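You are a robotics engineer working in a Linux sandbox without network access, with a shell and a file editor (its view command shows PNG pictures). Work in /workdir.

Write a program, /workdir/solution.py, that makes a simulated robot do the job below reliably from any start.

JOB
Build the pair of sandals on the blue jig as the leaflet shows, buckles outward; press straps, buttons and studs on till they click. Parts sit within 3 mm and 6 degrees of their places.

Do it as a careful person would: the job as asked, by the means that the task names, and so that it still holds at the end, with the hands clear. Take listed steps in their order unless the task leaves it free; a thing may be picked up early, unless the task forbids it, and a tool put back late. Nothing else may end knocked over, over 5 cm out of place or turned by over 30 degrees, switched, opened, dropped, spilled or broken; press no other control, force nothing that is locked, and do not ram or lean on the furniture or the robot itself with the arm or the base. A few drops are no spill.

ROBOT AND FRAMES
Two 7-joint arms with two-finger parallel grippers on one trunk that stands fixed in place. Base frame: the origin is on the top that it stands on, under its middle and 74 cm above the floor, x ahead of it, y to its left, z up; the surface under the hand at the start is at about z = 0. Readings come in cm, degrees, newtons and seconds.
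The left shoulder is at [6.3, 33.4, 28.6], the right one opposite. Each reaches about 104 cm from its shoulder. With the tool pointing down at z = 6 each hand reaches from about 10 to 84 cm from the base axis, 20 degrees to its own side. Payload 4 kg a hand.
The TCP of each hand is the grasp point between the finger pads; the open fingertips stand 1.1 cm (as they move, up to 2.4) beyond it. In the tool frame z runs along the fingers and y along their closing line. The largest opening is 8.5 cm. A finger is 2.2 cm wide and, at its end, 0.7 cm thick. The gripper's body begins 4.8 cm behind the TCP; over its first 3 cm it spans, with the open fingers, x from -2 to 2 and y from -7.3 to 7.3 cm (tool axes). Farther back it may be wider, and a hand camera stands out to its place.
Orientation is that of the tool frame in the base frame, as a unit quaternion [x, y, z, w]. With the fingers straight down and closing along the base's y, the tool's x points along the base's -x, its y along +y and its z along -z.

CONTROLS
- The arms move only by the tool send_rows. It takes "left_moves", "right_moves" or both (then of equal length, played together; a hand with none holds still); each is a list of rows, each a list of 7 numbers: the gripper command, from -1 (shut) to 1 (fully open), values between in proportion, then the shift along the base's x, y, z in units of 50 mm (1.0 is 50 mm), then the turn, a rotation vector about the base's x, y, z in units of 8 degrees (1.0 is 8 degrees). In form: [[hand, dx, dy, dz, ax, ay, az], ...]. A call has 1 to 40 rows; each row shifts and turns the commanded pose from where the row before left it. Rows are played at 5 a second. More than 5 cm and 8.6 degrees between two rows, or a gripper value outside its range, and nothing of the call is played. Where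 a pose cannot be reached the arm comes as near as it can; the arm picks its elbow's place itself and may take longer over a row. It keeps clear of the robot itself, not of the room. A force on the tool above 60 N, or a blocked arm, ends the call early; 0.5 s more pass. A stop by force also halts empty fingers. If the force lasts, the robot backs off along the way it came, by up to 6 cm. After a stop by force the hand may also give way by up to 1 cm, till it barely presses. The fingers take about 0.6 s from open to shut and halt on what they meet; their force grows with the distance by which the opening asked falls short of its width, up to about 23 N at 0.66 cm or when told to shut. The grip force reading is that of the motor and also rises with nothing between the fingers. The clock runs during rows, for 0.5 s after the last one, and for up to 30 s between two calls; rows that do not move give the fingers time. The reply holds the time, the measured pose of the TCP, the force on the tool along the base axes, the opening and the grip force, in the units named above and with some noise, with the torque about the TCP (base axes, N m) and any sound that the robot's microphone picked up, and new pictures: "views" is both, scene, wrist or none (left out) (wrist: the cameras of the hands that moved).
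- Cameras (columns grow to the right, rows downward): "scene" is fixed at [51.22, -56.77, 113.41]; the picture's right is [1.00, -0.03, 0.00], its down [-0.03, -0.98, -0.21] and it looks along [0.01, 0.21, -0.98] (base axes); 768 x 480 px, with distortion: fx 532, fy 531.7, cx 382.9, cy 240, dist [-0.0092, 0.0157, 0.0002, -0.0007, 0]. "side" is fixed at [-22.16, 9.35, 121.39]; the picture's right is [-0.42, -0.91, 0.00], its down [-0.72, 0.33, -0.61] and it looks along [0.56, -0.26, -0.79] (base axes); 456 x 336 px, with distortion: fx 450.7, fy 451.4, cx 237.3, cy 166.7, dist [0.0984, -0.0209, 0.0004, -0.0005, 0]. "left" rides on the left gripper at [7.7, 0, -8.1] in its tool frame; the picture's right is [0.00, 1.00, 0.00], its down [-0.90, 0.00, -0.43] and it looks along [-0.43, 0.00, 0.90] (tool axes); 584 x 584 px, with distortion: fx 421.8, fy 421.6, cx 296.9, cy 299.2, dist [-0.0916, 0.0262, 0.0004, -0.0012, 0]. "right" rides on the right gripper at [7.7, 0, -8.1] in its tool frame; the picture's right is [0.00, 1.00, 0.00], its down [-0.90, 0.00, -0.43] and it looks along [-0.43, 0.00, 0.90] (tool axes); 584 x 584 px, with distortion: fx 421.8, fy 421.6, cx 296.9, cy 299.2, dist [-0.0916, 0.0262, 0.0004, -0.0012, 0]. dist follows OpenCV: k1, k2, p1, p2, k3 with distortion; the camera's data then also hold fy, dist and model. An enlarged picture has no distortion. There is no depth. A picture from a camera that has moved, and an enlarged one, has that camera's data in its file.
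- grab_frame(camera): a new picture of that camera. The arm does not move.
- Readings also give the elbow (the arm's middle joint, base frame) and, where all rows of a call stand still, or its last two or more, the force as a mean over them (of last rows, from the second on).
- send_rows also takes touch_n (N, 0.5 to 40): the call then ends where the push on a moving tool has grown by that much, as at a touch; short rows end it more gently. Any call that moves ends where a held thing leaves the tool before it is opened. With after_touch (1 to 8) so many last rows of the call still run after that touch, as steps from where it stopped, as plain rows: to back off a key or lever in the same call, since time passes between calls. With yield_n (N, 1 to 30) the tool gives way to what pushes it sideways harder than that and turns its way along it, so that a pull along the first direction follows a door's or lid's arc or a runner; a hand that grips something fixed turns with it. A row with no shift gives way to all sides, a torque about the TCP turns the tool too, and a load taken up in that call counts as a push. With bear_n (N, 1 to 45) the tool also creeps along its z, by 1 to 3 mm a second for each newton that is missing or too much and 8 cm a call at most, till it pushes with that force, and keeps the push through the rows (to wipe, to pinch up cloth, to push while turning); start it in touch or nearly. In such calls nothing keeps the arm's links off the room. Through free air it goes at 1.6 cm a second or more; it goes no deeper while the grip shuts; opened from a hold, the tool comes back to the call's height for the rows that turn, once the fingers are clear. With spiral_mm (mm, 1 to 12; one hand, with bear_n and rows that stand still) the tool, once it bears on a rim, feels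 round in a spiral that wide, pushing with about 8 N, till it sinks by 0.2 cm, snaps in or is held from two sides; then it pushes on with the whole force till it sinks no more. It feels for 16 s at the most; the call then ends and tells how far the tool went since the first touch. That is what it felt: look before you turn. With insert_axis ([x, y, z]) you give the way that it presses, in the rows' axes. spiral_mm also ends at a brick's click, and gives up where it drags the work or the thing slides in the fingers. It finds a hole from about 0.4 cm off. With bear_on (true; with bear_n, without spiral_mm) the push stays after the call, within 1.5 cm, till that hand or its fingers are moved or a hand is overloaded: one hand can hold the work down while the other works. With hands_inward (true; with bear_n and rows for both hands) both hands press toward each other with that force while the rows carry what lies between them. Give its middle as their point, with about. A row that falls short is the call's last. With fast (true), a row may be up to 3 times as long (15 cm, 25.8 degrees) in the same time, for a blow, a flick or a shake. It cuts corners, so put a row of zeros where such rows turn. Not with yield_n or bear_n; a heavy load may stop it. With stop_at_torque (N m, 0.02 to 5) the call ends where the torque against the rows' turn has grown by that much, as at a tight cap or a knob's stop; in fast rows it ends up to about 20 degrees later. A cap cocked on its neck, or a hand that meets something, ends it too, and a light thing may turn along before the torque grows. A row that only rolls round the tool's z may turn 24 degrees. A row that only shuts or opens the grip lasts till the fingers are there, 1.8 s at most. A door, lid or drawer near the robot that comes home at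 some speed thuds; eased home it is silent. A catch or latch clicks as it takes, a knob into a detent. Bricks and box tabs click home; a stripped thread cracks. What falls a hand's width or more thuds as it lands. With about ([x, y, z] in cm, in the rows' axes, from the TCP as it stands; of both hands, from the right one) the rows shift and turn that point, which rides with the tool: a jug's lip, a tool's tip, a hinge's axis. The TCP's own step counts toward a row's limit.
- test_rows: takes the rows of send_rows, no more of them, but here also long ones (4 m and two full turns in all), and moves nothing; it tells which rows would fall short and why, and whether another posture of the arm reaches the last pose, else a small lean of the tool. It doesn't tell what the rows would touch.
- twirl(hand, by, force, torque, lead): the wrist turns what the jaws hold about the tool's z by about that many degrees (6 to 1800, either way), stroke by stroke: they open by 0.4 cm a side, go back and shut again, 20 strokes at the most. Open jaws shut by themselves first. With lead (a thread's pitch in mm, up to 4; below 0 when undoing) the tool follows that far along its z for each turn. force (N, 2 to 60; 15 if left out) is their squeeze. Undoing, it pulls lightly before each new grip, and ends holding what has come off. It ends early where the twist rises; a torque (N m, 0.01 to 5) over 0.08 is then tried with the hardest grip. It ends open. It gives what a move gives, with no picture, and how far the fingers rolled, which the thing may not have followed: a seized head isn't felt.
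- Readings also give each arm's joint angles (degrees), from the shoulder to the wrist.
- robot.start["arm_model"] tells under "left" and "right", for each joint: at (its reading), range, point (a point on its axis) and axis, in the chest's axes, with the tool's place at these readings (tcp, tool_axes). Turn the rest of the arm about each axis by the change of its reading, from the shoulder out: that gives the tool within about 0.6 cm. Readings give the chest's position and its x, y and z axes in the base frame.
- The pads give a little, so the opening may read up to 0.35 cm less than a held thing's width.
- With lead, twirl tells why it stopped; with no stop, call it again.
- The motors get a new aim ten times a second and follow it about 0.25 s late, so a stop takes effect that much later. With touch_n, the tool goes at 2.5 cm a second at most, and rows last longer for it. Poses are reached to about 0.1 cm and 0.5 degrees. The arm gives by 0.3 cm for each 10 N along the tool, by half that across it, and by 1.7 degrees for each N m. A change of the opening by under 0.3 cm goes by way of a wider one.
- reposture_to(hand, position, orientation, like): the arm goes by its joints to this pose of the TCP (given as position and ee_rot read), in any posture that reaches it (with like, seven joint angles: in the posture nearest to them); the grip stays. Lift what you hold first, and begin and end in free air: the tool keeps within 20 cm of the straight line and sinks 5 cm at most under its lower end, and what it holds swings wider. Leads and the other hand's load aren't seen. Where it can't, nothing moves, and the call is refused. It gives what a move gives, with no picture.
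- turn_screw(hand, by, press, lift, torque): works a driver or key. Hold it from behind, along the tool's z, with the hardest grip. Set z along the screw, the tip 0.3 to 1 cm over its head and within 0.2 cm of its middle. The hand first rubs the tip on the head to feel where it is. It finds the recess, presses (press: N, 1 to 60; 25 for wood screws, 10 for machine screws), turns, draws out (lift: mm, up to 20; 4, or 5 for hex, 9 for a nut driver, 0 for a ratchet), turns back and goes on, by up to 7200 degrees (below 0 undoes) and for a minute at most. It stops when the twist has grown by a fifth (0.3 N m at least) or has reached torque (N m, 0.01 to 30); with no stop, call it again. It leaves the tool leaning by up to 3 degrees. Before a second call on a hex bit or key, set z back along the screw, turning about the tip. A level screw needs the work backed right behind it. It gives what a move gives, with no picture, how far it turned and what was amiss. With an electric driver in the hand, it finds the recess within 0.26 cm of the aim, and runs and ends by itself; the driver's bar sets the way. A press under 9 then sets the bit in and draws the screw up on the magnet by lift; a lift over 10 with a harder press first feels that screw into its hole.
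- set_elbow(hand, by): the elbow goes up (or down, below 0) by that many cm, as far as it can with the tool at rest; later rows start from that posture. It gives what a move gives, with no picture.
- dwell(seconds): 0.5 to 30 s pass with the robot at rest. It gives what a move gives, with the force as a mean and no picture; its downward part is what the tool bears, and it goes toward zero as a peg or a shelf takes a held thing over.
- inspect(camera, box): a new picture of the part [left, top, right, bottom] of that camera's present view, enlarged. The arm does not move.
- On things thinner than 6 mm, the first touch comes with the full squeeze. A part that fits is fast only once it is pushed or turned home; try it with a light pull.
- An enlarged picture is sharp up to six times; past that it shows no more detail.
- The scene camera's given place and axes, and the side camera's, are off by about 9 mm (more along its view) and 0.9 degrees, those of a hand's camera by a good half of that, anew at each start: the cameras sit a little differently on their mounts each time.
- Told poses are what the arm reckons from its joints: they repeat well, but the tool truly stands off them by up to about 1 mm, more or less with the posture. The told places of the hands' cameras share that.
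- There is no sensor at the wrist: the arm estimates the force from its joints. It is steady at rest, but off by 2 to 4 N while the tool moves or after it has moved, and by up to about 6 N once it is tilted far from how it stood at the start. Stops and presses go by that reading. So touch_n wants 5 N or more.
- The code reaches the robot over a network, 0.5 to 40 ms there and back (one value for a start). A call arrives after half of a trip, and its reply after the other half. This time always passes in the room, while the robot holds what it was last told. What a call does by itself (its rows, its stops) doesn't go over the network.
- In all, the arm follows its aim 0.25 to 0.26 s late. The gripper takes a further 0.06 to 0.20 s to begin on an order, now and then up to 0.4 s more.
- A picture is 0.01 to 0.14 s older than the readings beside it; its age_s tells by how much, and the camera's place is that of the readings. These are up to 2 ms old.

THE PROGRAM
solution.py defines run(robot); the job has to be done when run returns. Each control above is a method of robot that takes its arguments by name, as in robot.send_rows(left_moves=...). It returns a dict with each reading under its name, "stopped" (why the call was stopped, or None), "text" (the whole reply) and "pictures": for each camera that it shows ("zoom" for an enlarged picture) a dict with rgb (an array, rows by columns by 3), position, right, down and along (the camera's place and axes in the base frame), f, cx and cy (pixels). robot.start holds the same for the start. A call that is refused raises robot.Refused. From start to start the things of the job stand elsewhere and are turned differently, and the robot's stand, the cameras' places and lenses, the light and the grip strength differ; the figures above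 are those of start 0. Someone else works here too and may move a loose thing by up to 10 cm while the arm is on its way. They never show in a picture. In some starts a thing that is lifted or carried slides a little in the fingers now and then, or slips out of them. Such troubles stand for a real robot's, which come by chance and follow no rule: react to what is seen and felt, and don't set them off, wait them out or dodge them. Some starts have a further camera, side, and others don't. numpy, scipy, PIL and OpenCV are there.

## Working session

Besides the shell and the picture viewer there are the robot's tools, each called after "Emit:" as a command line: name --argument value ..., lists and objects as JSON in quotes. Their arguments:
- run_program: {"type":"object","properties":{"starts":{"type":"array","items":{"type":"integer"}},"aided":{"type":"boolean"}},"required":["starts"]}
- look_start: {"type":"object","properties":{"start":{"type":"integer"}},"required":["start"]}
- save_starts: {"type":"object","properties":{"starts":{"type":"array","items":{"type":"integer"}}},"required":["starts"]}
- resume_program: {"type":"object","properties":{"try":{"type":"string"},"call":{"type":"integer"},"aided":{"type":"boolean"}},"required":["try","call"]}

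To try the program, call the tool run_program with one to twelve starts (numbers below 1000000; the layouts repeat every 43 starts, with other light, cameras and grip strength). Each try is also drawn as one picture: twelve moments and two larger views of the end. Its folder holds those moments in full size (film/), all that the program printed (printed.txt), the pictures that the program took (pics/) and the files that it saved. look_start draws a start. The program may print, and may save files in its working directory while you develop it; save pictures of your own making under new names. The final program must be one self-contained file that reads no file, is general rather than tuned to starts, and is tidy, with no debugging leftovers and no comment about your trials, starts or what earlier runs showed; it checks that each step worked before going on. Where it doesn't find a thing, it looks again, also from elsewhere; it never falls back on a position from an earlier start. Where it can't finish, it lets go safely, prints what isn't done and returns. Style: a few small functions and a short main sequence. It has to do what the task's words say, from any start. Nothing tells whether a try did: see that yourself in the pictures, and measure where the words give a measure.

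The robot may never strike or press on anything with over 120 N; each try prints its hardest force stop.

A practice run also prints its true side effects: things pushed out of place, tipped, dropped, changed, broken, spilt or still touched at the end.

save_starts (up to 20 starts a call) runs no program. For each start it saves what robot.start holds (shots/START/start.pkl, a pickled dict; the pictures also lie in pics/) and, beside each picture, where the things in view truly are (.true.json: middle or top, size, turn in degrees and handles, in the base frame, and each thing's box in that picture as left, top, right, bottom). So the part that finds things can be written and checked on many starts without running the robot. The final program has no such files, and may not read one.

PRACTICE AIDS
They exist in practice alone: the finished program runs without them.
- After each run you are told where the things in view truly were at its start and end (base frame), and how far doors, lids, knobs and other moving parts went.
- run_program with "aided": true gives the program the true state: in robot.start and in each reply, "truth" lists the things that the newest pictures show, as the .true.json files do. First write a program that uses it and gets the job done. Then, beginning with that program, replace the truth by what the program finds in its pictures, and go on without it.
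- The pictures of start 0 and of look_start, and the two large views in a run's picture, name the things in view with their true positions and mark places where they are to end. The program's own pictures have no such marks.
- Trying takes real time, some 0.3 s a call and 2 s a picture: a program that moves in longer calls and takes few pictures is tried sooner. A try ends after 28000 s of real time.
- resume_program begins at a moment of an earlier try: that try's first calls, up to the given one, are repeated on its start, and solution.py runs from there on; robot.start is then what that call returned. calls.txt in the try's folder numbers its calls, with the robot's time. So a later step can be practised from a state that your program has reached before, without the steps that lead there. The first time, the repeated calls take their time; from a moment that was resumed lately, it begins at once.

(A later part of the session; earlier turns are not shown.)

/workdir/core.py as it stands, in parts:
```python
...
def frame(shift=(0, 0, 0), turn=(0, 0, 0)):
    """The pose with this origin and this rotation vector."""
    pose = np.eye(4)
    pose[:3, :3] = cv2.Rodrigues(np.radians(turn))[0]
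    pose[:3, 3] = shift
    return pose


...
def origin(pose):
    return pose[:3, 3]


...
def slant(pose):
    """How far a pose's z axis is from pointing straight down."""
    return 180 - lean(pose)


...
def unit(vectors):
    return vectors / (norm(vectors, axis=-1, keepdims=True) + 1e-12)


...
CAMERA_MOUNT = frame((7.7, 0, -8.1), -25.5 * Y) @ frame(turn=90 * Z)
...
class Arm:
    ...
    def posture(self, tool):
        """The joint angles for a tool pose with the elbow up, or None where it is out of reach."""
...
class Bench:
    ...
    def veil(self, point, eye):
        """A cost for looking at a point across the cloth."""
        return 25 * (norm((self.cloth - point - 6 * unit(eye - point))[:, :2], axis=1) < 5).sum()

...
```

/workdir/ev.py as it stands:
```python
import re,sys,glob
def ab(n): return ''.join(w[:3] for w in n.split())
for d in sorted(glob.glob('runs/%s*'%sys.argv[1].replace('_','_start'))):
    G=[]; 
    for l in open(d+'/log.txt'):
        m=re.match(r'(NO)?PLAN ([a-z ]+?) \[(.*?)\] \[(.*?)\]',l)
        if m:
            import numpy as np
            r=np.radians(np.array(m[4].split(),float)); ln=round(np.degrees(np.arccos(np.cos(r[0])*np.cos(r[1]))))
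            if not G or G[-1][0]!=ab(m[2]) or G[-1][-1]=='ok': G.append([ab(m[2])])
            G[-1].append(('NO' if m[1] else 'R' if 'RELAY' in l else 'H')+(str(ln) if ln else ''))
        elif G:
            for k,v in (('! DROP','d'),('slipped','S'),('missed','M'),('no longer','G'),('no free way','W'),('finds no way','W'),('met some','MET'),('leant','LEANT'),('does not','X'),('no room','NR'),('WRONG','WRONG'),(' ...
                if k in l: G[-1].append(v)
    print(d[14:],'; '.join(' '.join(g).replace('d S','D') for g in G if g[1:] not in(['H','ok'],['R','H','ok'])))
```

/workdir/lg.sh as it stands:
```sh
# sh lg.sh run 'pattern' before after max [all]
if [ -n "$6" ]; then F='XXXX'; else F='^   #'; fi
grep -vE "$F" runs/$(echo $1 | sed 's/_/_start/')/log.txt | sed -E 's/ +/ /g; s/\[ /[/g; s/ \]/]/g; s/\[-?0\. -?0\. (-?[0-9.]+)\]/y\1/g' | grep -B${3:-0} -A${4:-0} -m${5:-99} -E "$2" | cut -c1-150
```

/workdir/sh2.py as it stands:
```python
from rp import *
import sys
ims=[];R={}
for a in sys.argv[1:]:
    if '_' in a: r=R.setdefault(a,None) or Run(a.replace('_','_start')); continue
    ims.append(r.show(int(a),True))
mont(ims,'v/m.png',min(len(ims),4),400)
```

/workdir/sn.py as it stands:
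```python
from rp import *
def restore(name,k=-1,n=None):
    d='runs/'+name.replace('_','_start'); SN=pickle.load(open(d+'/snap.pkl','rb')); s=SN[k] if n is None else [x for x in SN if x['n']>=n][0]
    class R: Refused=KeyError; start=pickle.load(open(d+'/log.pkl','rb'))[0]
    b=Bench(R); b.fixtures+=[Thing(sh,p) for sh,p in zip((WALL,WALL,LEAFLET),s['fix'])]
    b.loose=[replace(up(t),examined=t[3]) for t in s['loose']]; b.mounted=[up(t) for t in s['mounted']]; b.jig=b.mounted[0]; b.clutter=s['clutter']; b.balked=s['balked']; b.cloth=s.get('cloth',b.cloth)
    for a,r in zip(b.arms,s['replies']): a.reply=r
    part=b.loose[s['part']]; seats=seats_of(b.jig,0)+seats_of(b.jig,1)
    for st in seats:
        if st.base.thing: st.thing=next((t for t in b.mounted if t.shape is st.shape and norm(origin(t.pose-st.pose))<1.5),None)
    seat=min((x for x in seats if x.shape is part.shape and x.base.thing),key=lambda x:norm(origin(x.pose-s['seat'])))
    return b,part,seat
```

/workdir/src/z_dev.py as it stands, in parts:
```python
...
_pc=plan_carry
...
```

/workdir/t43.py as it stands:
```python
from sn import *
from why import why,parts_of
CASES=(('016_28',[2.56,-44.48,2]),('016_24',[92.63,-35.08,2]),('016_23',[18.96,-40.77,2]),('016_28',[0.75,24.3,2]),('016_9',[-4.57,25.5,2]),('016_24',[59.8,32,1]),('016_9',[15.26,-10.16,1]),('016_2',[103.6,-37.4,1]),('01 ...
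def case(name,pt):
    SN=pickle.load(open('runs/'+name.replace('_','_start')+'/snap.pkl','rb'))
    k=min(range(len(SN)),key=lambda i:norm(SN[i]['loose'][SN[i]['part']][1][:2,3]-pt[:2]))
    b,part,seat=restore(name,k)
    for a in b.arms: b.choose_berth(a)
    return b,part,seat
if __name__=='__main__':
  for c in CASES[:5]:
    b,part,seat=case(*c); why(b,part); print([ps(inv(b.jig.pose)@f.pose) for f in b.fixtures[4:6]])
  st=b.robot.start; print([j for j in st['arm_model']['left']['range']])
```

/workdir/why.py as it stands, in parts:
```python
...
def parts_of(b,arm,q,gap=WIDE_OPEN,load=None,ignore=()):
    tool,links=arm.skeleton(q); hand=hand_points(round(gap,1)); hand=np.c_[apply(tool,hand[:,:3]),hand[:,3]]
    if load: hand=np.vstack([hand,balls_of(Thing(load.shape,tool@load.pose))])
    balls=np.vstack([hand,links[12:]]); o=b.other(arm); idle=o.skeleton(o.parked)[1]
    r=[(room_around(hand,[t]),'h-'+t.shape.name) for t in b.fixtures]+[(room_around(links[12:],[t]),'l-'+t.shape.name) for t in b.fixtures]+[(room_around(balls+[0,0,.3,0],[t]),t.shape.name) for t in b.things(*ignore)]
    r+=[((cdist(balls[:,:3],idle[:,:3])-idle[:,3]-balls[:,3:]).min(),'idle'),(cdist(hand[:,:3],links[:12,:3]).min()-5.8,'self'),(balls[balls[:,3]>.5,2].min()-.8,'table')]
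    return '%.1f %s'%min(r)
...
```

Emit:
run_program --starts '[2,18,28,49,69,43,46,52,58,59,63,70]' --aided true

```text
start 2: the program ran to its end; ended at 1403 s after 756 calls; force stops 0; side effects: none; picture: runs/022_start2/film.png
truly, at the start (base frame, cm): left sandal sole middle [26.9, -31.4, 1.2], turned -165.0 degrees; left footbed middle [30.9, -7.1, 2.0], turned -58.0 degrees; heel cushion middle [30.2, 3.4, 0.6], turned -53.0 degrees; large flower middle [37.0, 6.3, 2.0], turned -51.0 degrees; small flower middle [33.2, 11.0, 2.0], turned -51.0 degrees; right sandal sole middle [65.6, -42.9, 1.2], turned -47.0 degrees; right footbed middle [73.4, -49.6, 2.0], turned -47.0 degrees; heel cushion middle [49.4, -45.5, 0.6], turned -36.0 degrees; large flower middle [85.9, -43.8, 2.0], turned -23.0 degrees; small flower middle [91.4, -46.2, 2.0], turned -23.0 degrees; left toe strap middle [51.0, 4.0, 3.1], turned -127.0 degrees; left middle strap middle [45.4, -8.0, 3.4], turned 42.0 degrees; left heel strap middle [38.6, -16.7, 2.6], turned -179.0 degrees; flower button middle [20.5, 6.3, 0.6], turned 87.0 degrees; strap stud middle [57.0, -0.9, 0.6], turned -161.0 degrees; right toe strap middle [95.5, -37.0, 3.1], turned 145.0 degrees
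truly, at the end (base frame, cm): left sandal sole middle [49.4, -23.2, 2.2], turned -45.0 degrees; left footbed middle [49.4, -23.2, 3.0], turned -45.0 degrees; heel cushion middle [45.3, -27.4, 2.7], turned -102.0 degrees; large flower middle [52.3, -20.3, 6.4], turned -105.0 degrees; small flower middle [52.3, -20.3, 6.9], turned -105.0 degrees; right sandal sole middle [58.2, -31.9, 2.2], turned -46.0 degrees; right footbed middle [58.2, -31.9, 3.0], turned -46.0 degrees; heel cushion middle [54.0, -36.0, 2.7], turned -20.0 degrees; large flower middle [61.1, -29.1, 6.4], turned 15.0 degrees; small flower middle [61.1, -29.0, 6.9], turned 14.0 degrees; left toe strap middle [52.2, -20.2, 4.7], turned -45.0 degrees; left middle strap middle [48.8, -23.6, 5.0], turned -45.0 degrees; left heel strap middle [44.8, -27.6, 4.2], turned -45.0 degrees; flower button middle [52.3, -20.3, 7.8], turned 12.0 degrees; strap stud middle [48.9, -23.7, 8.3], turned 147.0 degrees; right toe strap middle [61.2, -29.1, 4.7], turned -46.0 degrees
Setback: the heel cushion is no longer where it was.
Both sandals are built.
END sim 1404 real 2255 cpu 177 pics 228

start 18: the program ran to its end; ended at 1219 s after 693 calls; force stops 0; side effects: none; picture: runs/022_start18/film.png
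truly, at the start (base frame, cm): left sandal sole middle [33.3, 17.1, 1.2], turned -90.0 degrees; left footbed middle [34.6, 26.9, 2.0], turned -79.0 degrees; heel cushion middle [54.8, -3.3, 0.6], turned -55.0 degrees; large flower middle [55.6, 24.0, 2.0], turned -61.0 degrees; small flower middle [52.7, 29.3, 2.0], turned -61.0 degrees; right sandal sole middle [31.1, -21.7, 1.2], turned -92.0 degrees; right footbed middle [32.1, -31.4, 2.0], turned -95.0 degrees; heel cushion middle [31.6, -38.6, 0.6], turned -54.0 degrees; large flower middle [47.7, -24.1, 2.0], turned -96.0 degrees; small flower middle [47.1, -30.1, 2.0], turned -96.0 degrees; left toe strap middle [37.9, 36.9, 3.1], turned 92.0 degrees; left middle strap middle [18.1, 15.7, 3.4], turned -43.0 degrees; left heel strap middle [16.0, 43.2, 2.6], turned 25.0 degrees; flower button middle [49.6, -5.9, 0.6], turned 172.0 degrees; strap stud middle [52.4, -15.1, 0.6], turned 148.0 degrees; right toe strap middle [14.4, -10.8, 3.1], turned -115.0 degrees
truly, at the end (base frame, cm): left sandal sole middle [33.6, 3.9, 2.2], turned -91.0 degrees; left footbed middle [33.7, 3.9, 3.0], turned -91.0 degrees; heel cushion middle [27.7, -8.6, 2.7], turned -87.0 degrees; large flower middle [37.8, 3.9, 6.4], turned -151.0 degrees; small flower middle [37.7, 3.9, 6.9], turned -90.0 degrees; right sandal sole middle [33.5, -8.6, 2.2], turned -90.0 degrees; right footbed middle [33.6, -8.7, 3.0], turned -90.0 degrees; heel cushion middle [27.8, 4.0, 2.7], turned -57.0 degrees; large flower middle [37.7, -8.6, 6.4], turned -150.0 degrees; small flower middle [37.7, -8.6, 6.9], turned -30.0 degrees; left toe strap middle [37.8, 4.0, 4.7], turned -91.0 degrees; left middle strap middle [33.0, 4.1, 5.0], turned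 -91.0 degrees; left heel strap middle [27.3, 4.0, 4.2], turned -90.0 degrees; flower button middle [37.8, 3.8, 7.8], turned 163.0 degrees; strap stud middle [33.0, 3.9, 8.3], turned -150.0 degrees; right toe strap middle [37.7, -8.8, 4.7], turned -90.0 degrees
Setback: the right arm finds no way.
Setback: the right arm finds no way.
Setback: the yellow button is no longer where it was.
Both sandals are built.
END sim 1219 real 1862 cpu 113 pics 197

start 28: the program ran to its end; ended at 1222 s after 687 calls; force stops 0; side effects: none; picture: runs/022_start28/film.png
truly, at the start (base frame, cm): left sandal sole middle [10.9, 12.1, 1.2], turned -1.0 degrees; left footbed middle [25.8, 18.7, 2.0], turned -91.0 degrees; heel cushion middle [51.0, 27.0, 0.6], turned 37.0 degrees; large flower middle [42.0, 23.0, 2.0], turned -90.0 degrees; small flower middle [42.0, 29.0, 2.0], turned -90.0 degrees; right sandal sole middle [4.7, -17.2, 1.2], turned -38.0 degrees; right footbed middle [28.7, -39.4, 2.0], turned -87.0 degrees; heel cushion middle [39.4, -23.0, 0.6], turned -58.0 degrees; large flower middle [48.9, -34.5, 2.0], turned -70.0 degrees; small flower middle [50.9, -40.1, 2.0], turned -70.0 degrees; left toe strap middle [34.2, 35.1, 3.1], turned 92.0 degrees; left middle strap middle [46.8, 7.2, 3.4], turned 171.0 degrees; left heel strap middle [22.7, 29.4, 2.6], turned 146.0 degrees; flower button middle [44.6, 15.4, 0.6], turned -78.0 degrees; strap stud middle [36.8, 8.7, 0.6], turned -115.0 degrees; right toe strap middle [2.7, -44.4, 3.1], turned 88.0 degrees
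truly, at the end (base frame, cm): left sandal sole middle [28.5, -1.3, 2.2], turned -90.0 degrees; left footbed middle [28.5, -1.3, 3.0], turned -90.0 degrees; heel cushion middle [22.6, -1.3, 2.7], turned -46.0 degrees; large flower middle [32.6, -1.4, 6.4], turned -150.0 degrees; small flower middle [32.6, -1.3, 6.9], turned -90.0 degrees; right sandal sole middle [28.5, -13.8, 2.2], turned -90.0 degrees; right footbed middle [28.6, -13.8, 3.0], turned -90.0 degrees; heel cushion middle [22.7, -13.8, 2.7], turned -27.0 degrees; large flower middle [32.6, -13.8, 6.4], turned -30.0 degrees; small flower middle [32.6, -13.8, 6.9], turned -30.0 degrees; left toe strap middle [32.6, -1.2, 4.7], turned -90.0 degrees; left middle strap middle [27.8, -1.1, 5.0], turned -90.0 degrees; left heel strap middle [22.2, -1.2, 4.2], turned -90.0 degrees; flower button middle [32.6, -1.3, 7.8], turned -162.0 degrees; strap stud middle [27.8, -1.3, 8.3], turned -80.0 degrees; right toe strap middle [32.7, -13.9, 4.7], turned -90.0 degrees
Both sandals are built.
END sim 1222 real 1936 cpu 106 pics 189

start 49: the program ran to its end; ended at 1155 s after 650 calls; force stops 0; side effects: none; picture: runs/022_start49/film.png
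truly, at the start (base frame, cm): left sandal sole middle [30.6, 7.8, 1.2], turned 98.0 degrees; left footbed middle [19.5, 18.0, 2.0], turned -89.0 degrees; heel cushion middle [9.1, -4.5, 0.6], turned 52.0 degrees; large flower middle [58.2, 8.3, 2.0], turned -70.0 degrees; small flower middle [56.2, 13.9, 2.0], turned -70.0 degrees; right sandal sole middle [10.3, -19.9, 1.2], turned -112.0 degrees; right footbed middle [30.9, -42.0, 2.0], turned -92.0 degrees; heel cushion middle [42.0, -34.3, 0.6], turned -64.0 degrees; large flower middle [48.3, -44.0, 2.0], turned -113.0 degrees; small flower middle [46.0, -49.5, 2.0], turned -113.0 degrees; left toe strap middle [64.3, 23.7, 3.1], turned -90.0 degrees; left middle strap middle [36.1, 19.2, 3.4], turned -130.0 degrees; left heel strap middle [22.9, 28.2, 2.6], turned 90.0 degrees; flower button middle [52.2, -2.9, 0.6], turned -80.0 degrees; strap stud middle [51.4, -25.7, 0.6], turned -171.0 degrees; right toe strap middle [37.8, -52.9, 3.1], turned -59.0 degrees
truly, at the end (base frame, cm): left sandal sole middle [33.7, -6.3, 2.2], turned -90.0 degrees; left footbed middle [33.7, -6.3, 3.0], turned -89.0 degrees; heel cushion middle [27.9, -6.4, 2.7], turned 48.0 degrees; large flower middle [37.8, -6.2, 6.4], turned -29.0 degrees; small flower middle [37.8, -6.3, 6.9], turned -29.0 degrees; right sandal sole middle [33.7, -18.7, 2.2], turned -90.0 degrees; right footbed middle [33.7, -18.7, 3.0], turned -90.0 degrees; heel cushion middle [27.8, -18.8, 2.7], turned -63.0 degrees; large flower middle [37.8, -18.7, 6.4], turned -90.0 degrees; small flower middle [37.8, -18.7, 6.9], turned -30.0 degrees; left toe strap middle [37.8, -6.2, 4.7], turned -90.0 degrees; left middle strap middle [33.0, -6.2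, 5.0], turned -90.0 degrees; left heel strap middle [27.4, -6.2, 4.2], turned -90.0 degrees; flower button middle [37.8, -6.3, 7.8], turned -154.0 degrees; strap stud middle [33.0, -6.3, 8.3], turned -108.0 degrees; right toe strap middle [37.8, -18.9, 4.7], turned -90.0 degrees
Setback: the right sole is no longer where it was.
Both sandals are built.
END sim 1155 real 1802 cpu 112 pics 179

start 69: the program ran to its end; ended at 1770 s after 875 calls; force stops 0; side effects: none; picture: runs/022_start69/film.png
truly, at the start (base frame, cm): left sandal sole middle [46.0, 15.1, 1.2], turned 94.0 degrees; left footbed middle [32.6, 25.3, 2.0], turned -90.0 degrees; heel cushion middle [32.3, 44.6, 0.6], turned -163.0 degrees; large flower middle [50.2, 25.1, 2.0], turned -110.0 degrees; small flower middle [52.2, 30.7, 2.0], turned -110.0 degrees; right sandal sole middle [32.8, -18.9, 1.2], turned 90.0 degrees; right footbed middle [22.8, -33.9, 2.0], turned -117.0 degrees; heel cushion middle [55.1, -41.4, 0.6], turned 4.0 degrees; large flower middle [42.9, -34.5, 2.0], turned -95.0 degrees; small flower middle [42.4, -40.5, 2.0], turned -95.0 degrees; left toe strap middle [17.3, 37.1, 3.1], turned -112.0 degrees; left middle strap middle [26.8, 40.5, 3.4], turned -53.0 degrees; left heel strap middle [9.4, 9.5, 2.6], turned 29.0 degrees; flower button middle [14.1, -2.7, 0.6], turned 180.0 degrees; strap stud middle [44.0, 31.1, 0.6], turned 17.0 degrees; right toe strap middle [64.6, -32.5, 3.1], turned -66.0 degrees
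truly, at the end (base frame, cm): left sandal sole middle [33.7, 3.7, 2.2], turned -90.0 degrees; left footbed middle [33.7, 3.7, 3.0], turned -90.0 degrees; heel cushion middle [33.6, 43.9, 0.6], turned -159.0 degrees; large flower middle [37.9, 3.7, 6.4], turned -149.0 degrees; small flower middle [37.9, 3.7, 6.9], turned -150.0 degrees; right sandal sole middle [33.5, -8.7, 2.2], turned -90.0 degrees; right footbed middle [33.6, -8.7, 3.0], turned -90.0 degrees; heel cushion middle [27.7, -8.7, 2.7], turned 12.0 degrees; large flower middle [37.7, -8.7, 6.4], turned -89.0 degrees; small flower middle [37.7, -8.7, 6.9], turned -29.0 degrees; left toe strap middle [37.8, 3.8, 4.7], turned -90.0 degrees; left middle strap middle [33.0, 3.9, 5.0], turned -90.0 degrees; left heel strap middle [27.4, 3.8, 4.2], turned -89.0 degrees; flower button middle [37.8, 3.7, 7.8], turned -154.0 degrees; strap stud middle [33.0, 3.7, 8.3], turned -76.0 degrees; right toe strap middle [37.7, -8.8, 4.7], turned -90.0 degrees
Setback: the fingers missed the heel cushion.
Not done (dev): ['heel cushion'] the heel cushion is nowhere to be seen
Setback: the yellow stud is no longer where it was.
Both sandals are built.
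END sim 1770 real 2630 cpu 361 pics 283

start 43: the program ran to its end; ended at 1168 s after 642 calls; force stops 0; side effects: none; picture: runs/022_start43/film.png
truly, at the start (base frame, cm): left sandal sole middle [41.5, -47.1, 1.2], turned 93.0 degrees; left footbed middle [23.8, -14.3, 2.0], turned -54.0 degrees; heel cushion middle [34.6, -26.9, 0.6], turned -97.0 degrees; large flower middle [36.6, 3.8, 2.0], turned -80.0 degrees; small flower middle [35.5, 9.7, 2.0], turned -80.0 degrees; right sandal sole middle [65.5, -42.3, 1.2], turned -49.0 degrees; right footbed middle [74.5, -47.0, 2.0], turned -42.0 degrees; heel cushion middle [68.6, -64.7, 0.6], turned -92.0 degrees; large flower middle [89.8, -37.2, 2.0], turned -7.0 degrees; small flower middle [95.7, -37.9, 2.0], turned -7.0 degrees; left toe strap middle [55.4, -5.5, 3.1], turned -25.0 degrees; left middle strap middle [38.5, -12.6, 3.4], turned -146.0 degrees; left heel strap middle [29.7, -31.1, 2.6], turned 54.0 degrees; flower button middle [49.2, 11.6, 0.6], turned -67.0 degrees; strap stud middle [73.8, -20.3, 0.6], turned 17.0 degrees; right toe strap middle [55.7, -58.7, 3.1], turned -50.0 degrees
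truly, at the end (base frame, cm): left sandal sole middle [49.5, -23.1, 2.2], turned -45.0 degrees; left footbed middle [49.5, -23.1, 3.0], turned -45.0 degrees; heel cushion middle [45.4, -27.3, 2.7], turned -113.0 degrees; large flower middle [52.4, -20.2, 6.4], turned -106.0 degrees; small flower middle [52.4, -20.1, 6.9], turned -166.0 degrees; right sandal sole middle [58.1, -31.9, 2.2], turned -45.0 degrees; right footbed middle [58.2, -32.0, 3.0], turned -45.0 degrees; heel cushion middle [54.0, -36.1, 2.7], turned -46.0 degrees; large flower middle [61.1, -29.0, 6.4], turned -45.0 degrees; small flower middle [61.1, -29.0, 6.9], turned 15.0 degrees; left toe strap middle [52.3, -20.1, 4.7], turned -46.0 degrees; left middle strap middle [48.9, -23.5, 5.0], turned -45.0 degrees; left heel strap middle [44.9, -27.5, 4.2], turned -45.0 degrees; flower button middle [52.4, -20.2, 7.8], turned -114.0 degrees; strap stud middle [49.0, -23.6, 8.3], turned -34.0 degrees; right toe strap middle [61.2, -29.1, 4.7], turned -45.0 degrees
Setback: the right sole is no longer where it was.
Both sandals are built.
END sim 1168 real 1784 cpu 101 pics 182

start 46: the program ran to its end; ended at 1310 s after 726 calls; force stops 0; side effects: none; picture: runs/022_start46/film.png
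truly, at the start (base frame, cm): left sandal sole middle [28.1, -12.3, 1.2], turned -89.0 degrees; left footbed middle [31.1, -3.8, 2.0], turned -90.0 degrees; heel cushion middle [57.3, 9.4, 0.6], turned 7.0 degrees; large flower middle [46.6, -0.5, 2.0], turned -89.0 degrees; small flower middle [46.5, 5.5, 2.0], turned -89.0 degrees; right sandal sole middle [29.9, -52.1, 1.2], turned -106.0 degrees; right footbed middle [26.3, -63.2, 2.0], turned -92.0 degrees; heel cushion middle [53.1, -21.6, 0.6], turned 173.0 degrees; large flower middle [40.0, -67.2, 2.0], turned -70.0 degrees; small flower middle [42.1, -72.8, 2.0], turned -70.0 degrees; left toe strap middle [65.2, -8.2, 3.1], turned -157.0 degrees; left middle strap middle [50.9, -14.2, 3.4], turned 75.0 degrees; left heel strap middle [13.6, -7.4, 2.6], turned -126.0 degrees; flower button middle [43.8, -7.7, 0.6], turned 112.0 degrees; strap stud middle [37.5, 5.8, 0.6], turned 122.0 degrees; right toe strap middle [50.2, -71.4, 3.1], turned 56.0 degrees
truly, at the end (base frame, cm): left sandal sole middle [33.7, -26.3, 2.2], turned -89.0 degrees; left footbed middle [33.6, -26.3, 3.0], turned -89.0 degrees; heel cushion middle [27.8, -26.3, 2.7], turned -78.0 degrees; large flower middle [37.8, -26.2, 6.4], turned -89.0 degrees; small flower middle [37.7, -26.2, 6.9], turned -89.0 degrees; right sandal sole middle [33.6, -38.6, 2.2], turned -91.0 degrees; right footbed middle [33.7, -38.6, 3.0], turned -91.0 degrees; heel cushion middle [27.8, -38.5, 2.7], turned 169.0 degrees; large flower middle [37.8, -38.6, 6.4], turned -91.0 degrees; small flower middle [37.8, -38.6, 6.9], turned -91.0 degrees; left toe strap middle [37.8, -26.1, 4.7], turned -89.0 degrees; left middle strap middle [33.0,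 -26.2, 5.0], turned -89.0 degrees; left heel strap middle [27.3, -26.3, 4.2], turned -89.0 degrees; flower button middle [37.8, -26.3, 7.8], turned 18.0 degrees; strap stud middle [33.0, -26.3, 8.3], turned 66.0 degrees; right toe strap middle [37.8, -38.8, 4.7], turned -91.0 degrees
Setback: the right sole is no longer where it was.
Both sandals are built.
END sim 1310 real 1944 cpu 101 pics 203

start 52: the program ran to its end; ended at 1224 s after 650 calls; force stops 0; side effects: none; picture: runs/022_start52/film.png
truly, at the start (base frame, cm): left sandal sole middle [7.9, -19.8, 1.2], turned -85.0 degrees; left footbed middle [21.2, -7.5, 2.0], turned -89.0 degrees; heel cushion middle [19.9, 1.3, 0.6], turned -102.0 degrees; large flower middle [39.7, -13.0, 2.0], turned -101.0 degrees; small flower middle [40.8, -7.1, 2.0], turned -101.0 degrees; right sandal sole middle [22.1, -56.5, 1.2], turned -89.0 degrees; right footbed middle [21.9, -66.1, 2.0], turned -87.0 degrees; heel cushion middle [26.5, -22.0, 0.6], turned -112.0 degrees; large flower middle [34.4, -66.6, 2.0], turned -87.0 degrees; small flower middle [34.7, -72.6, 2.0], turned -87.0 degrees; left toe strap middle [48.6, 7.3, 3.1], turned 30.0 degrees; left middle strap middle [7.3, -5.2, 3.4], turned 177.0 degrees; left heel strap middle [10.7, 4.1, 2.6], turned -86.0 degrees; flower button middle [41.1, -37.8, 0.6], turned 76.0 degrees; strap stud middle [34.4, -7.4, 0.6], turned 93.0 degrees; right toe strap middle [9.1, -66.5, 3.1], turned 56.0 degrees
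truly, at the end (base frame, cm): left sandal sole middle [23.5, -31.3, 2.2], turned -90.0 degrees; left footbed middle [23.5, -31.3, 3.0], turned -90.0 degrees; heel cushion middle [17.8, -43.7, 2.7], turned -93.0 degrees; large flower middle [27.6, -31.2, 6.4], turned -89.0 degrees; small flower middle [27.6, -31.3, 6.9], turned -149.0 degrees; right sandal sole middle [23.6, -43.7, 2.2], turned -90.0 degrees; right footbed middle [23.7, -43.8, 3.0], turned -90.0 degrees; heel cushion middle [17.6, -31.3, 2.7], turned -22.0 degrees; large flower middle [27.7, -43.6, 6.4], turned -30.0 degrees; small flower middle [27.7, -43.6, 6.9], turned -90.0 degrees; left toe strap middle [27.6, -31.2, 4.7], turned -90.0 degrees; left middle strap middle [22.8, -31.1, 5.0], turned -90.0 degrees; left heel strap middle [17.2, -31.2, 4.2], turned -90.0 degrees; flower button middle [27.6, -31.3, 7.8], turned 133.0 degrees; strap stud middle [22.8, -31.3, 8.3], turned 29.0 degrees; right toe strap middle [27.8, -43.8, 4.7], turned -90.0 degrees
Setback: the heel cushion is no longer where it was.
Both sandals are built.
END sim 1224 real 1911 cpu 148 pics 182

start 58: the program ran to its end; ended at 1106 s after 678 calls; force stops 0; side effects: none; picture: runs/022_start58/film.png
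truly, at the start (base frame, cm): left sandal sole middle [21.7, -32.6, 1.2], turned -81.0 degrees; left footbed middle [27.0, -21.6, 2.0], turned -82.0 degrees; heel cushion middle [44.4, -35.3, 0.6], turned -23.0 degrees; large flower middle [41.0, -22.7, 2.0], turned -90.0 degrees; small flower middle [41.0, -16.7, 2.0], turned -90.0 degrees; right sandal sole middle [4.2, -62.5, 1.2], turned -143.0 degrees; right footbed middle [27.9, -82.1, 2.0], turned -91.0 degrees; heel cushion middle [45.2, -55.5, 0.6], turned 42.0 degrees; large flower middle [50.7, -78.7, 2.0], turned -107.0 degrees; small flower middle [48.9, -84.5, 2.0], turned -107.0 degrees; left toe strap middle [37.7, -32.7, 3.1], turned 41.0 degrees; left middle strap middle [11.5, -45.9, 3.4], turned -159.0 degrees; left heel strap middle [49.8, -10.5, 2.6], turned 141.0 degrees; flower button middle [48.4, -44.7, 0.6], turned 19.0 degrees; strap stud middle [44.7, -27.9, 0.6], turned -6.0 degrees; right toe strap middle [37.2, -92.4, 3.1], turned -144.0 degrees
truly, at the end (base frame, cm): left sandal sole middle [28.5, -46.3, 2.2], turned -90.0 degrees; left footbed middle [28.5, -46.4, 3.0], turned -90.0 degrees; heel cushion middle [22.7, -46.3, 2.7], turned -51.0 degrees; large flower middle [32.6, -46.3, 6.4], turned -90.0 degrees; small flower middle [32.6, -46.3, 6.9], turned -150.0 degrees; right sandal sole middle [28.4, -58.8, 2.2], turned -90.0 degrees; right footbed middle [28.4, -58.8, 3.0], turned -91.0 degrees; heel cushion middle [22.5, -58.8, 2.7], turned 15.0 degrees; large flower middle [32.5, -58.8, 6.4], turned -90.0 degrees; small flower middle [32.5, -58.9, 6.9], turned -30.0 degrees; left toe strap middle [32.6, -46.2, 4.7], turned -90.0 degrees; left middle strap middle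 [27.8, -46.1, 5.0], turned -90.0 degrees; left heel strap middle [22.2, -46.2, 4.2], turned -89.0 degrees; flower button middle [32.6, -46.3, 7.8], turned -70.0 degrees; strap stud middle [27.8, -46.3, 8.3], turned -67.0 degrees; right toe strap middle [32.5, -59.0, 4.7], turned -90.0 degrees
Setback: the left middle strap does not go in as it is held.
Both sandals are built.
END sim 1106 real 1959 cpu 86 pics 176

start 59: the program ran to its end; ended at 1343 s after 736 calls; force stops 0; side effects: none; picture: runs/022_start59/film.png
truly, at the start (base frame, cm): left sandal sole middle [13.7, -10.1, 1.2], turned -173.0 degrees; left footbed middle [36.2, 20.0, 2.0], turned -90.0 degrees; heel cushion middle [48.4, 42.5, 0.6], turned -83.0 degrees; large flower middle [49.0, 25.9, 2.0], turned -88.0 degrees; small flower middle [48.8, 31.9, 2.0], turned -88.0 degrees; right sandal sole middle [31.1, -21.7, 1.2], turned -92.0 degrees; right footbed middle [31.0, -32.7, 2.0], turned -79.0 degrees; heel cushion middle [49.7, -3.6, 0.6], turned -29.0 degrees; large flower middle [53.7, -28.9, 2.0], turned -98.0 degrees; small flower middle [52.8, -34.8, 2.0], turned -98.0 degrees; left toe strap middle [60.8, 36.1, 3.1], turned -88.0 degrees; left middle strap middle [6.9, 13.4, 3.4], turned 105.0 degrees; left heel strap middle [30.2, 34.4, 2.6], turned 147.0 degrees; flower button middle [48.8, 8.3, 0.6], turned -127.0 degrees; strap stud middle [36.0, 26.4, 0.6], turned 172.0 degrees; right toe strap middle [15.5, -34.9, 3.1], turned 98.0 degrees
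truly, at the end (base frame, cm): left sandal sole middle [33.6, 3.7, 2.2], turned -90.0 degrees; left footbed middle [33.7, 3.6, 3.0], turned -90.0 degrees; heel cushion middle [27.8, 3.7, 2.7], turned -179.0 degrees; large flower middle [37.8, 3.6, 6.4], turned -150.0 degrees; small flower middle [37.7, 3.7, 6.9], turned -150.0 degrees; right sandal sole middle [33.5, -8.7, 2.2], turned -91.0 degrees; right footbed middle [33.5, -8.7, 3.0], turned -91.0 degrees; heel cushion middle [27.6, -8.6, 2.7], turned -64.0 degrees; large flower middle [37.5, -8.8, 6.4], turned -32.0 degrees; small flower middle [37.6, -8.7, 6.9], turned -92.0 degrees; left toe strap middle [37.8, 3.8, 4.7], turned -90.0 degrees; left middle strap middle [33.0, 3.9, 5.0], turned -90.0 degrees; left heel strap middle [27.3, 3.8, 4.2], turned -90.0 degrees; flower button middle [37.8, 3.7, 7.8], turned -105.0 degrees; strap stud middle [33.0, 3.7, 8.3], turned 111.0 degrees; right toe strap middle [37.6, -8.9, 4.7], turned -91.0 degrees
Setback: the right heel strap is no longer where it was.
Setback: the fingers missed the right toe strap.
Both sandals are built.
END sim 1343 real 2105 cpu 130 pics 213

start 63: the program ran to its end; ended at 1043 s after 574 calls; force stops 0; side effects: none; picture: runs/022_start63/film.png
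truly, at the start (base frame, cm): left sandal sole middle [18.5, 13.7, 1.2], turned -61.0 degrees; left footbed middle [21.3, 26.7, 2.0], turned -95.0 degrees; heel cushion middle [54.7, -5.4, 0.6], turned 5.0 degrees; large flower middle [38.2, 28.7, 2.0], turned -122.0 degrees; small flower middle [41.4, 33.7, 2.0], turned -122.0 degrees; right sandal sole middle [11.6, -6.5, 1.2], turned -171.0 degrees; right footbed middle [29.8, -33.9, 2.0], turned -83.0 degrees; heel cushion middle [29.8, -43.1, 0.6], turned -171.0 degrees; large flower middle [43.8, -35.2, 2.0], turned -63.0 degrees; small flower middle [46.5, -40.5, 2.0], turned -63.0 degrees; left toe strap middle [44.7, 19.7, 3.1], turned 150.0 degrees; left middle strap middle [57.0, 39.8, 3.4], turned 49.0 degrees; left heel strap middle [17.9, 35.8, 2.6], turned -147.0 degrees; flower button middle [51.7, 27.3, 0.6], turned -139.0 degrees; strap stud middle [48.2, -1.9, 0.6], turned 154.0 degrees; right toe strap middle [48.3, -20.7, 3.1], turned -91.0 degrees
truly, at the end (base frame, cm): left sandal sole middle [33.5, 3.7, 2.2], turned -90.0 degrees; left footbed middle [33.5, 3.8, 3.0], turned -90.0 degrees; heel cushion middle [27.6, 3.7, 2.7], turned 4.0 degrees; large flower middle [37.6, 3.7, 6.4], turned -149.0 degrees; small flower middle [37.5, 3.8, 6.9], turned -150.0 degrees; right sandal sole middle [33.5, -8.8, 2.2], turned -90.0 degrees; right footbed middle [33.5, -8.8, 3.0], turned -90.0 degrees; heel cushion middle [27.6, -8.7, 2.7], turned 161.0 degrees; large flower middle [37.6, -8.7, 6.4], turned -29.0 degrees; small flower middle [37.6, -8.8, 6.9], turned -30.0 degrees; left toe strap middle [37.6, 3.9, 4.7], turned -90.0 degrees; left middle strap middle [32.8, 3.9, 5.0], turned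 -90.0 degrees; left heel strap middle [27.1, 3.8, 4.2], turned -89.0 degrees; flower button middle [37.6, 3.7, 7.8], turned 129.0 degrees; strap stud middle [32.8, 3.8, 8.3], turned 155.0 degrees; right toe strap middle [37.6, -8.9, 4.7], turned -89.0 degrees
Both sandals are built.
END sim 1043 real 1621 cpu 83 pics 162

start 70: the program ran to its end; ended at 1151 s after 639 calls; force stops 0; side effects: none; picture: runs/022_start70/film.png
truly, at the start (base frame, cm): left sandal sole middle [10.5, -14.4, 1.2], turned -13.0 degrees; left footbed middle [34.6, 3.8, 2.0], turned -90.0 degrees; heel cushion middle [23.1, -4.4, 0.6], turned -113.0 degrees; large flower middle [47.8, -0.8, 2.0], turned -84.0 degrees; small flower middle [47.1, 5.1, 2.0], turned -84.0 degrees; right sandal sole middle [23.5, -40.5, 1.2], turned 93.0 degrees; right footbed middle [29.4, -51.8, 2.0], turned -83.0 degrees; heel cushion middle [48.2, -18.4, 0.6], turned 16.0 degrees; large flower middle [46.5, -42.0, 2.0], turned -100.0 degrees; small flower middle [45.5, -47.9, 2.0], turned -100.0 degrees; left toe strap middle [47.8, 15.1, 3.1], turned 54.0 degrees; left middle strap middle [21.5, 6.9, 3.4], turned -100.0 degrees; left heel strap middle [11.0, 6.1, 2.6], turned 175.0 degrees; flower button middle [29.9, -4.2, 0.6], turned -167.0 degrees; strap stud middle [39.9, -5.1, 0.6], turned -94.0 degrees; right toe strap middle [50.0, -30.6, 3.1], turned 68.0 degrees
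truly, at the end (base frame, cm): left sandal sole middle [33.5, -16.2, 2.2], turned -90.0 degrees; left footbed middle [33.6, -16.1, 3.0], turned -90.0 degrees; heel cushion middle [27.7, -16.1, 2.7], turned -143.0 degrees; large flower middle [37.7, -16.1, 6.4], turned -90.0 degrees; small flower middle [37.6, -16.2, 6.9], turned -90.0 degrees; right sandal sole middle [33.6, -28.6, 2.2], turned -91.0 degrees; right footbed middle [33.6, -28.6, 3.0], turned -90.0 degrees; heel cushion middle [27.7, -28.5, 2.7], turned 12.0 degrees; large flower middle [37.8, -28.6, 6.4], turned -90.0 degrees; small flower middle [37.8, -28.6, 6.9], turned -90.0 degrees; left toe strap middle [37.7, -16.0, 4.7], turned -90.0 degrees; left middle strap middle [32.9, -16.0, 5.0], turned -90.0 degrees; left heel strap middle [27.2, -16.0, 4.2], turned -90.0 degrees; flower button middle [37.7, -16.2, 7.8], turned 125.0 degrees; strap stud middle [32.9, -16.1, 8.3], turned -149.0 degrees; right toe strap middle [37.7, -28.7, 4.7], turned -91.0 degrees
Both sandals are built.
END sim 1151 real 1743 cpu 92 pics 172
```

```bash
cd /workdir; python3 ev.py 022 | cut -c1-420; sh lg.sh 022_69 'PLAN heel cushion \[3' 1 14 3 all | head -60
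```

```text
18 heecus H m ok; leffoo H ok X R3 H ok; lefheestr H W H W R H ok; yelbut H G
2 lefsol H S; lefsol R7 H ok; heecus H G H ok
28 rigtoestr R R90 H ok
43 rigsol H G H ok
46 rigsol H G H ok; rigfoo H m m m m ok; larflo H S H ok; larflo H S H m ok; smaflo R S R H ok
49 rigsol H G H ok
52 heecus H G H ok
58 lefmidstr H m m m m m m m m X H ok
59 lefsol H S H S H S H ok; righeestr H G H ok; lefmidstr H S; lefmidstr R89 R90 H ok; rigtoestr H M R S H ok; smaflo H S H ok
63 
69 rigsol H ok LEANT; heecus H M FAIL; yelstu H G
70 
 see #183 #185 heel cushion (0.61) -> heel cushion [32.28 44.41 -0.] y4.8 0.99 cpu 0.3
PLAN heel cushion [32.28 44.41 -0.] y4.8 0.99 left tilt 0 cost 310 15 home cpu 3.3
 #186 t378 repo r p[37.33 -26.32 54.79] F[1. -1. -1.] gap 8.53 [14 0 2 62 0 110 -102] 
 #187 t387 repo l p[32.29 44.4 13.73] F[0. 2. 0.] gap 8.53 [-26 13 -3 129 1 37 122] 
 #188 t392 send l p[32.26 44.4 4.94] F[-1. 4. 1.] gap 3.16 
 fit #189 close_in heel cushion [0.07 0.23 0.] y-0.1 0.69
 #190 t395 send l p[32.26 44.65 3.16] F[-1. 1. -0.] gap 3.16 
 #191 t397 send l p[32.32 44.74 3.56] F[-2. 2. 10.] gap 0.16 
 #192 t399 send l p[32.37 44.77 3.61] F[0. 2. -1.] gap 3.08 
 #193 t400 send l p[32.26 44.4 13.69] F[-0. 2. -0.] gap 3.08 
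 #194 t402 send l p[32.26 44.4 13.68] F[-0. 2. -0.] gap 8.53 
Setback: the fingers missed the heel cushion.
 #195 t405 repo l p[31.94 35.15 17.08] F[0. 2. -1.] gap 8.53 [24 15 -3 129 33 56 125] 
 #197 t408 repo l p[42.03 36.04 14.4] F[-2. 1. -1.] gap 8.53 [10 46 -1 86 19 88 95] 
 see #198 #196 heel cushion (0.99) -> yellow button [37.19 45.65 0.] y2.4 0.13 cpu 0.2
 #199 t412 repo l p[33.41 47.04 33.] F[0. 1. -3.] gap 8.53 [-33 6 3 97 -9 86 127] 
```

```bash
cd /workdir && python3 sh2.py 022_69 183 185 189 196 198 200; sh lg.sh 022_2 'PLAN yellow button' 1 10 1 all; cat > t80.py <<'E'
from t43 import *
for c in ('022_69',[32.4,44.6,0]),:
    b,part,seat=case(c[0],np.array(c[1]))
    d=(b.cloth-part.centre)[:,:2]; near=d[norm(d,axis=1)<5]; print(len(b.cloth),norm(d,axis=1).min(),unit(near.mean(0)))
    pick,put=S._pc(b,part,seat); print(pick.arm.name,slant(pick.low),pick.cost,pick.low[:3,0],b.veil(part.centre,origin(pick.low@CAMERA_MOUNT)),put.seat is seat)
    shift = frame(3 * unit(pick.low[:3, 0] * [1, 1, 0])); print(parts_of(b,pick.arm,pick.arm.posture(shift@pick.low),pick.opening,ignore=[part]))
E
python3 t80.py
```

```text
 see #690 #692 yellow button (0.29) -> yellow button [20.45 6.21 0.] y1.3 1.00 cpu 0.2
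PLAN yellow button [20.45 6.21 0.] y1.3 1.0 right tilt 0 cost 370 11 home cpu 4.3
 #693 t1301 repo r p[20.45 6.22 13.18] F[-2. 1. -1.] gap 8.48 [70 27 1 107 -1 46 -112] 
 #694 t1306 send r p[22.65 4.12 4.53] F[-2. -1. 0.] gap 2.28 
 fit #695 close_in yellow button [-0.01 -0.01 -0.] y-2. 1.00
 #696 t1310 send r p[20.43 6.21 2.71] F[-1. -0. 0.] gap 2.28 
 #697 t1311 send r p[20.43 6.21 2.72] F[-1. -0. 1.] gap 1.40 
 load #698 [-0.04 0.03 0.] y0. 1.00
 #699 t1313 send r p[20.42 6.26 13.22] F[-1. 0. 1.] gap 1.40 
 #700 t1316 send r p[33.25 1.36 13.22] F[-1. 0. 1.] gap 1.40 
 #701 t1316 repo r p[33.25 1.37 13.25] F[-1. 1. 0.] gap 1.40 [53 29 3 103 -2 48 -118] 
 #702 t1319 send r p[44.4 -7.63 13.26] F[-2. 1. -0.] gap 1.40 
129 1.1165477234424837 [0.46 0.89]
left 0.0 309.98330572119266 [-0.18 -0.98  0.  ] 50 True
-1.4 left middle strap
```

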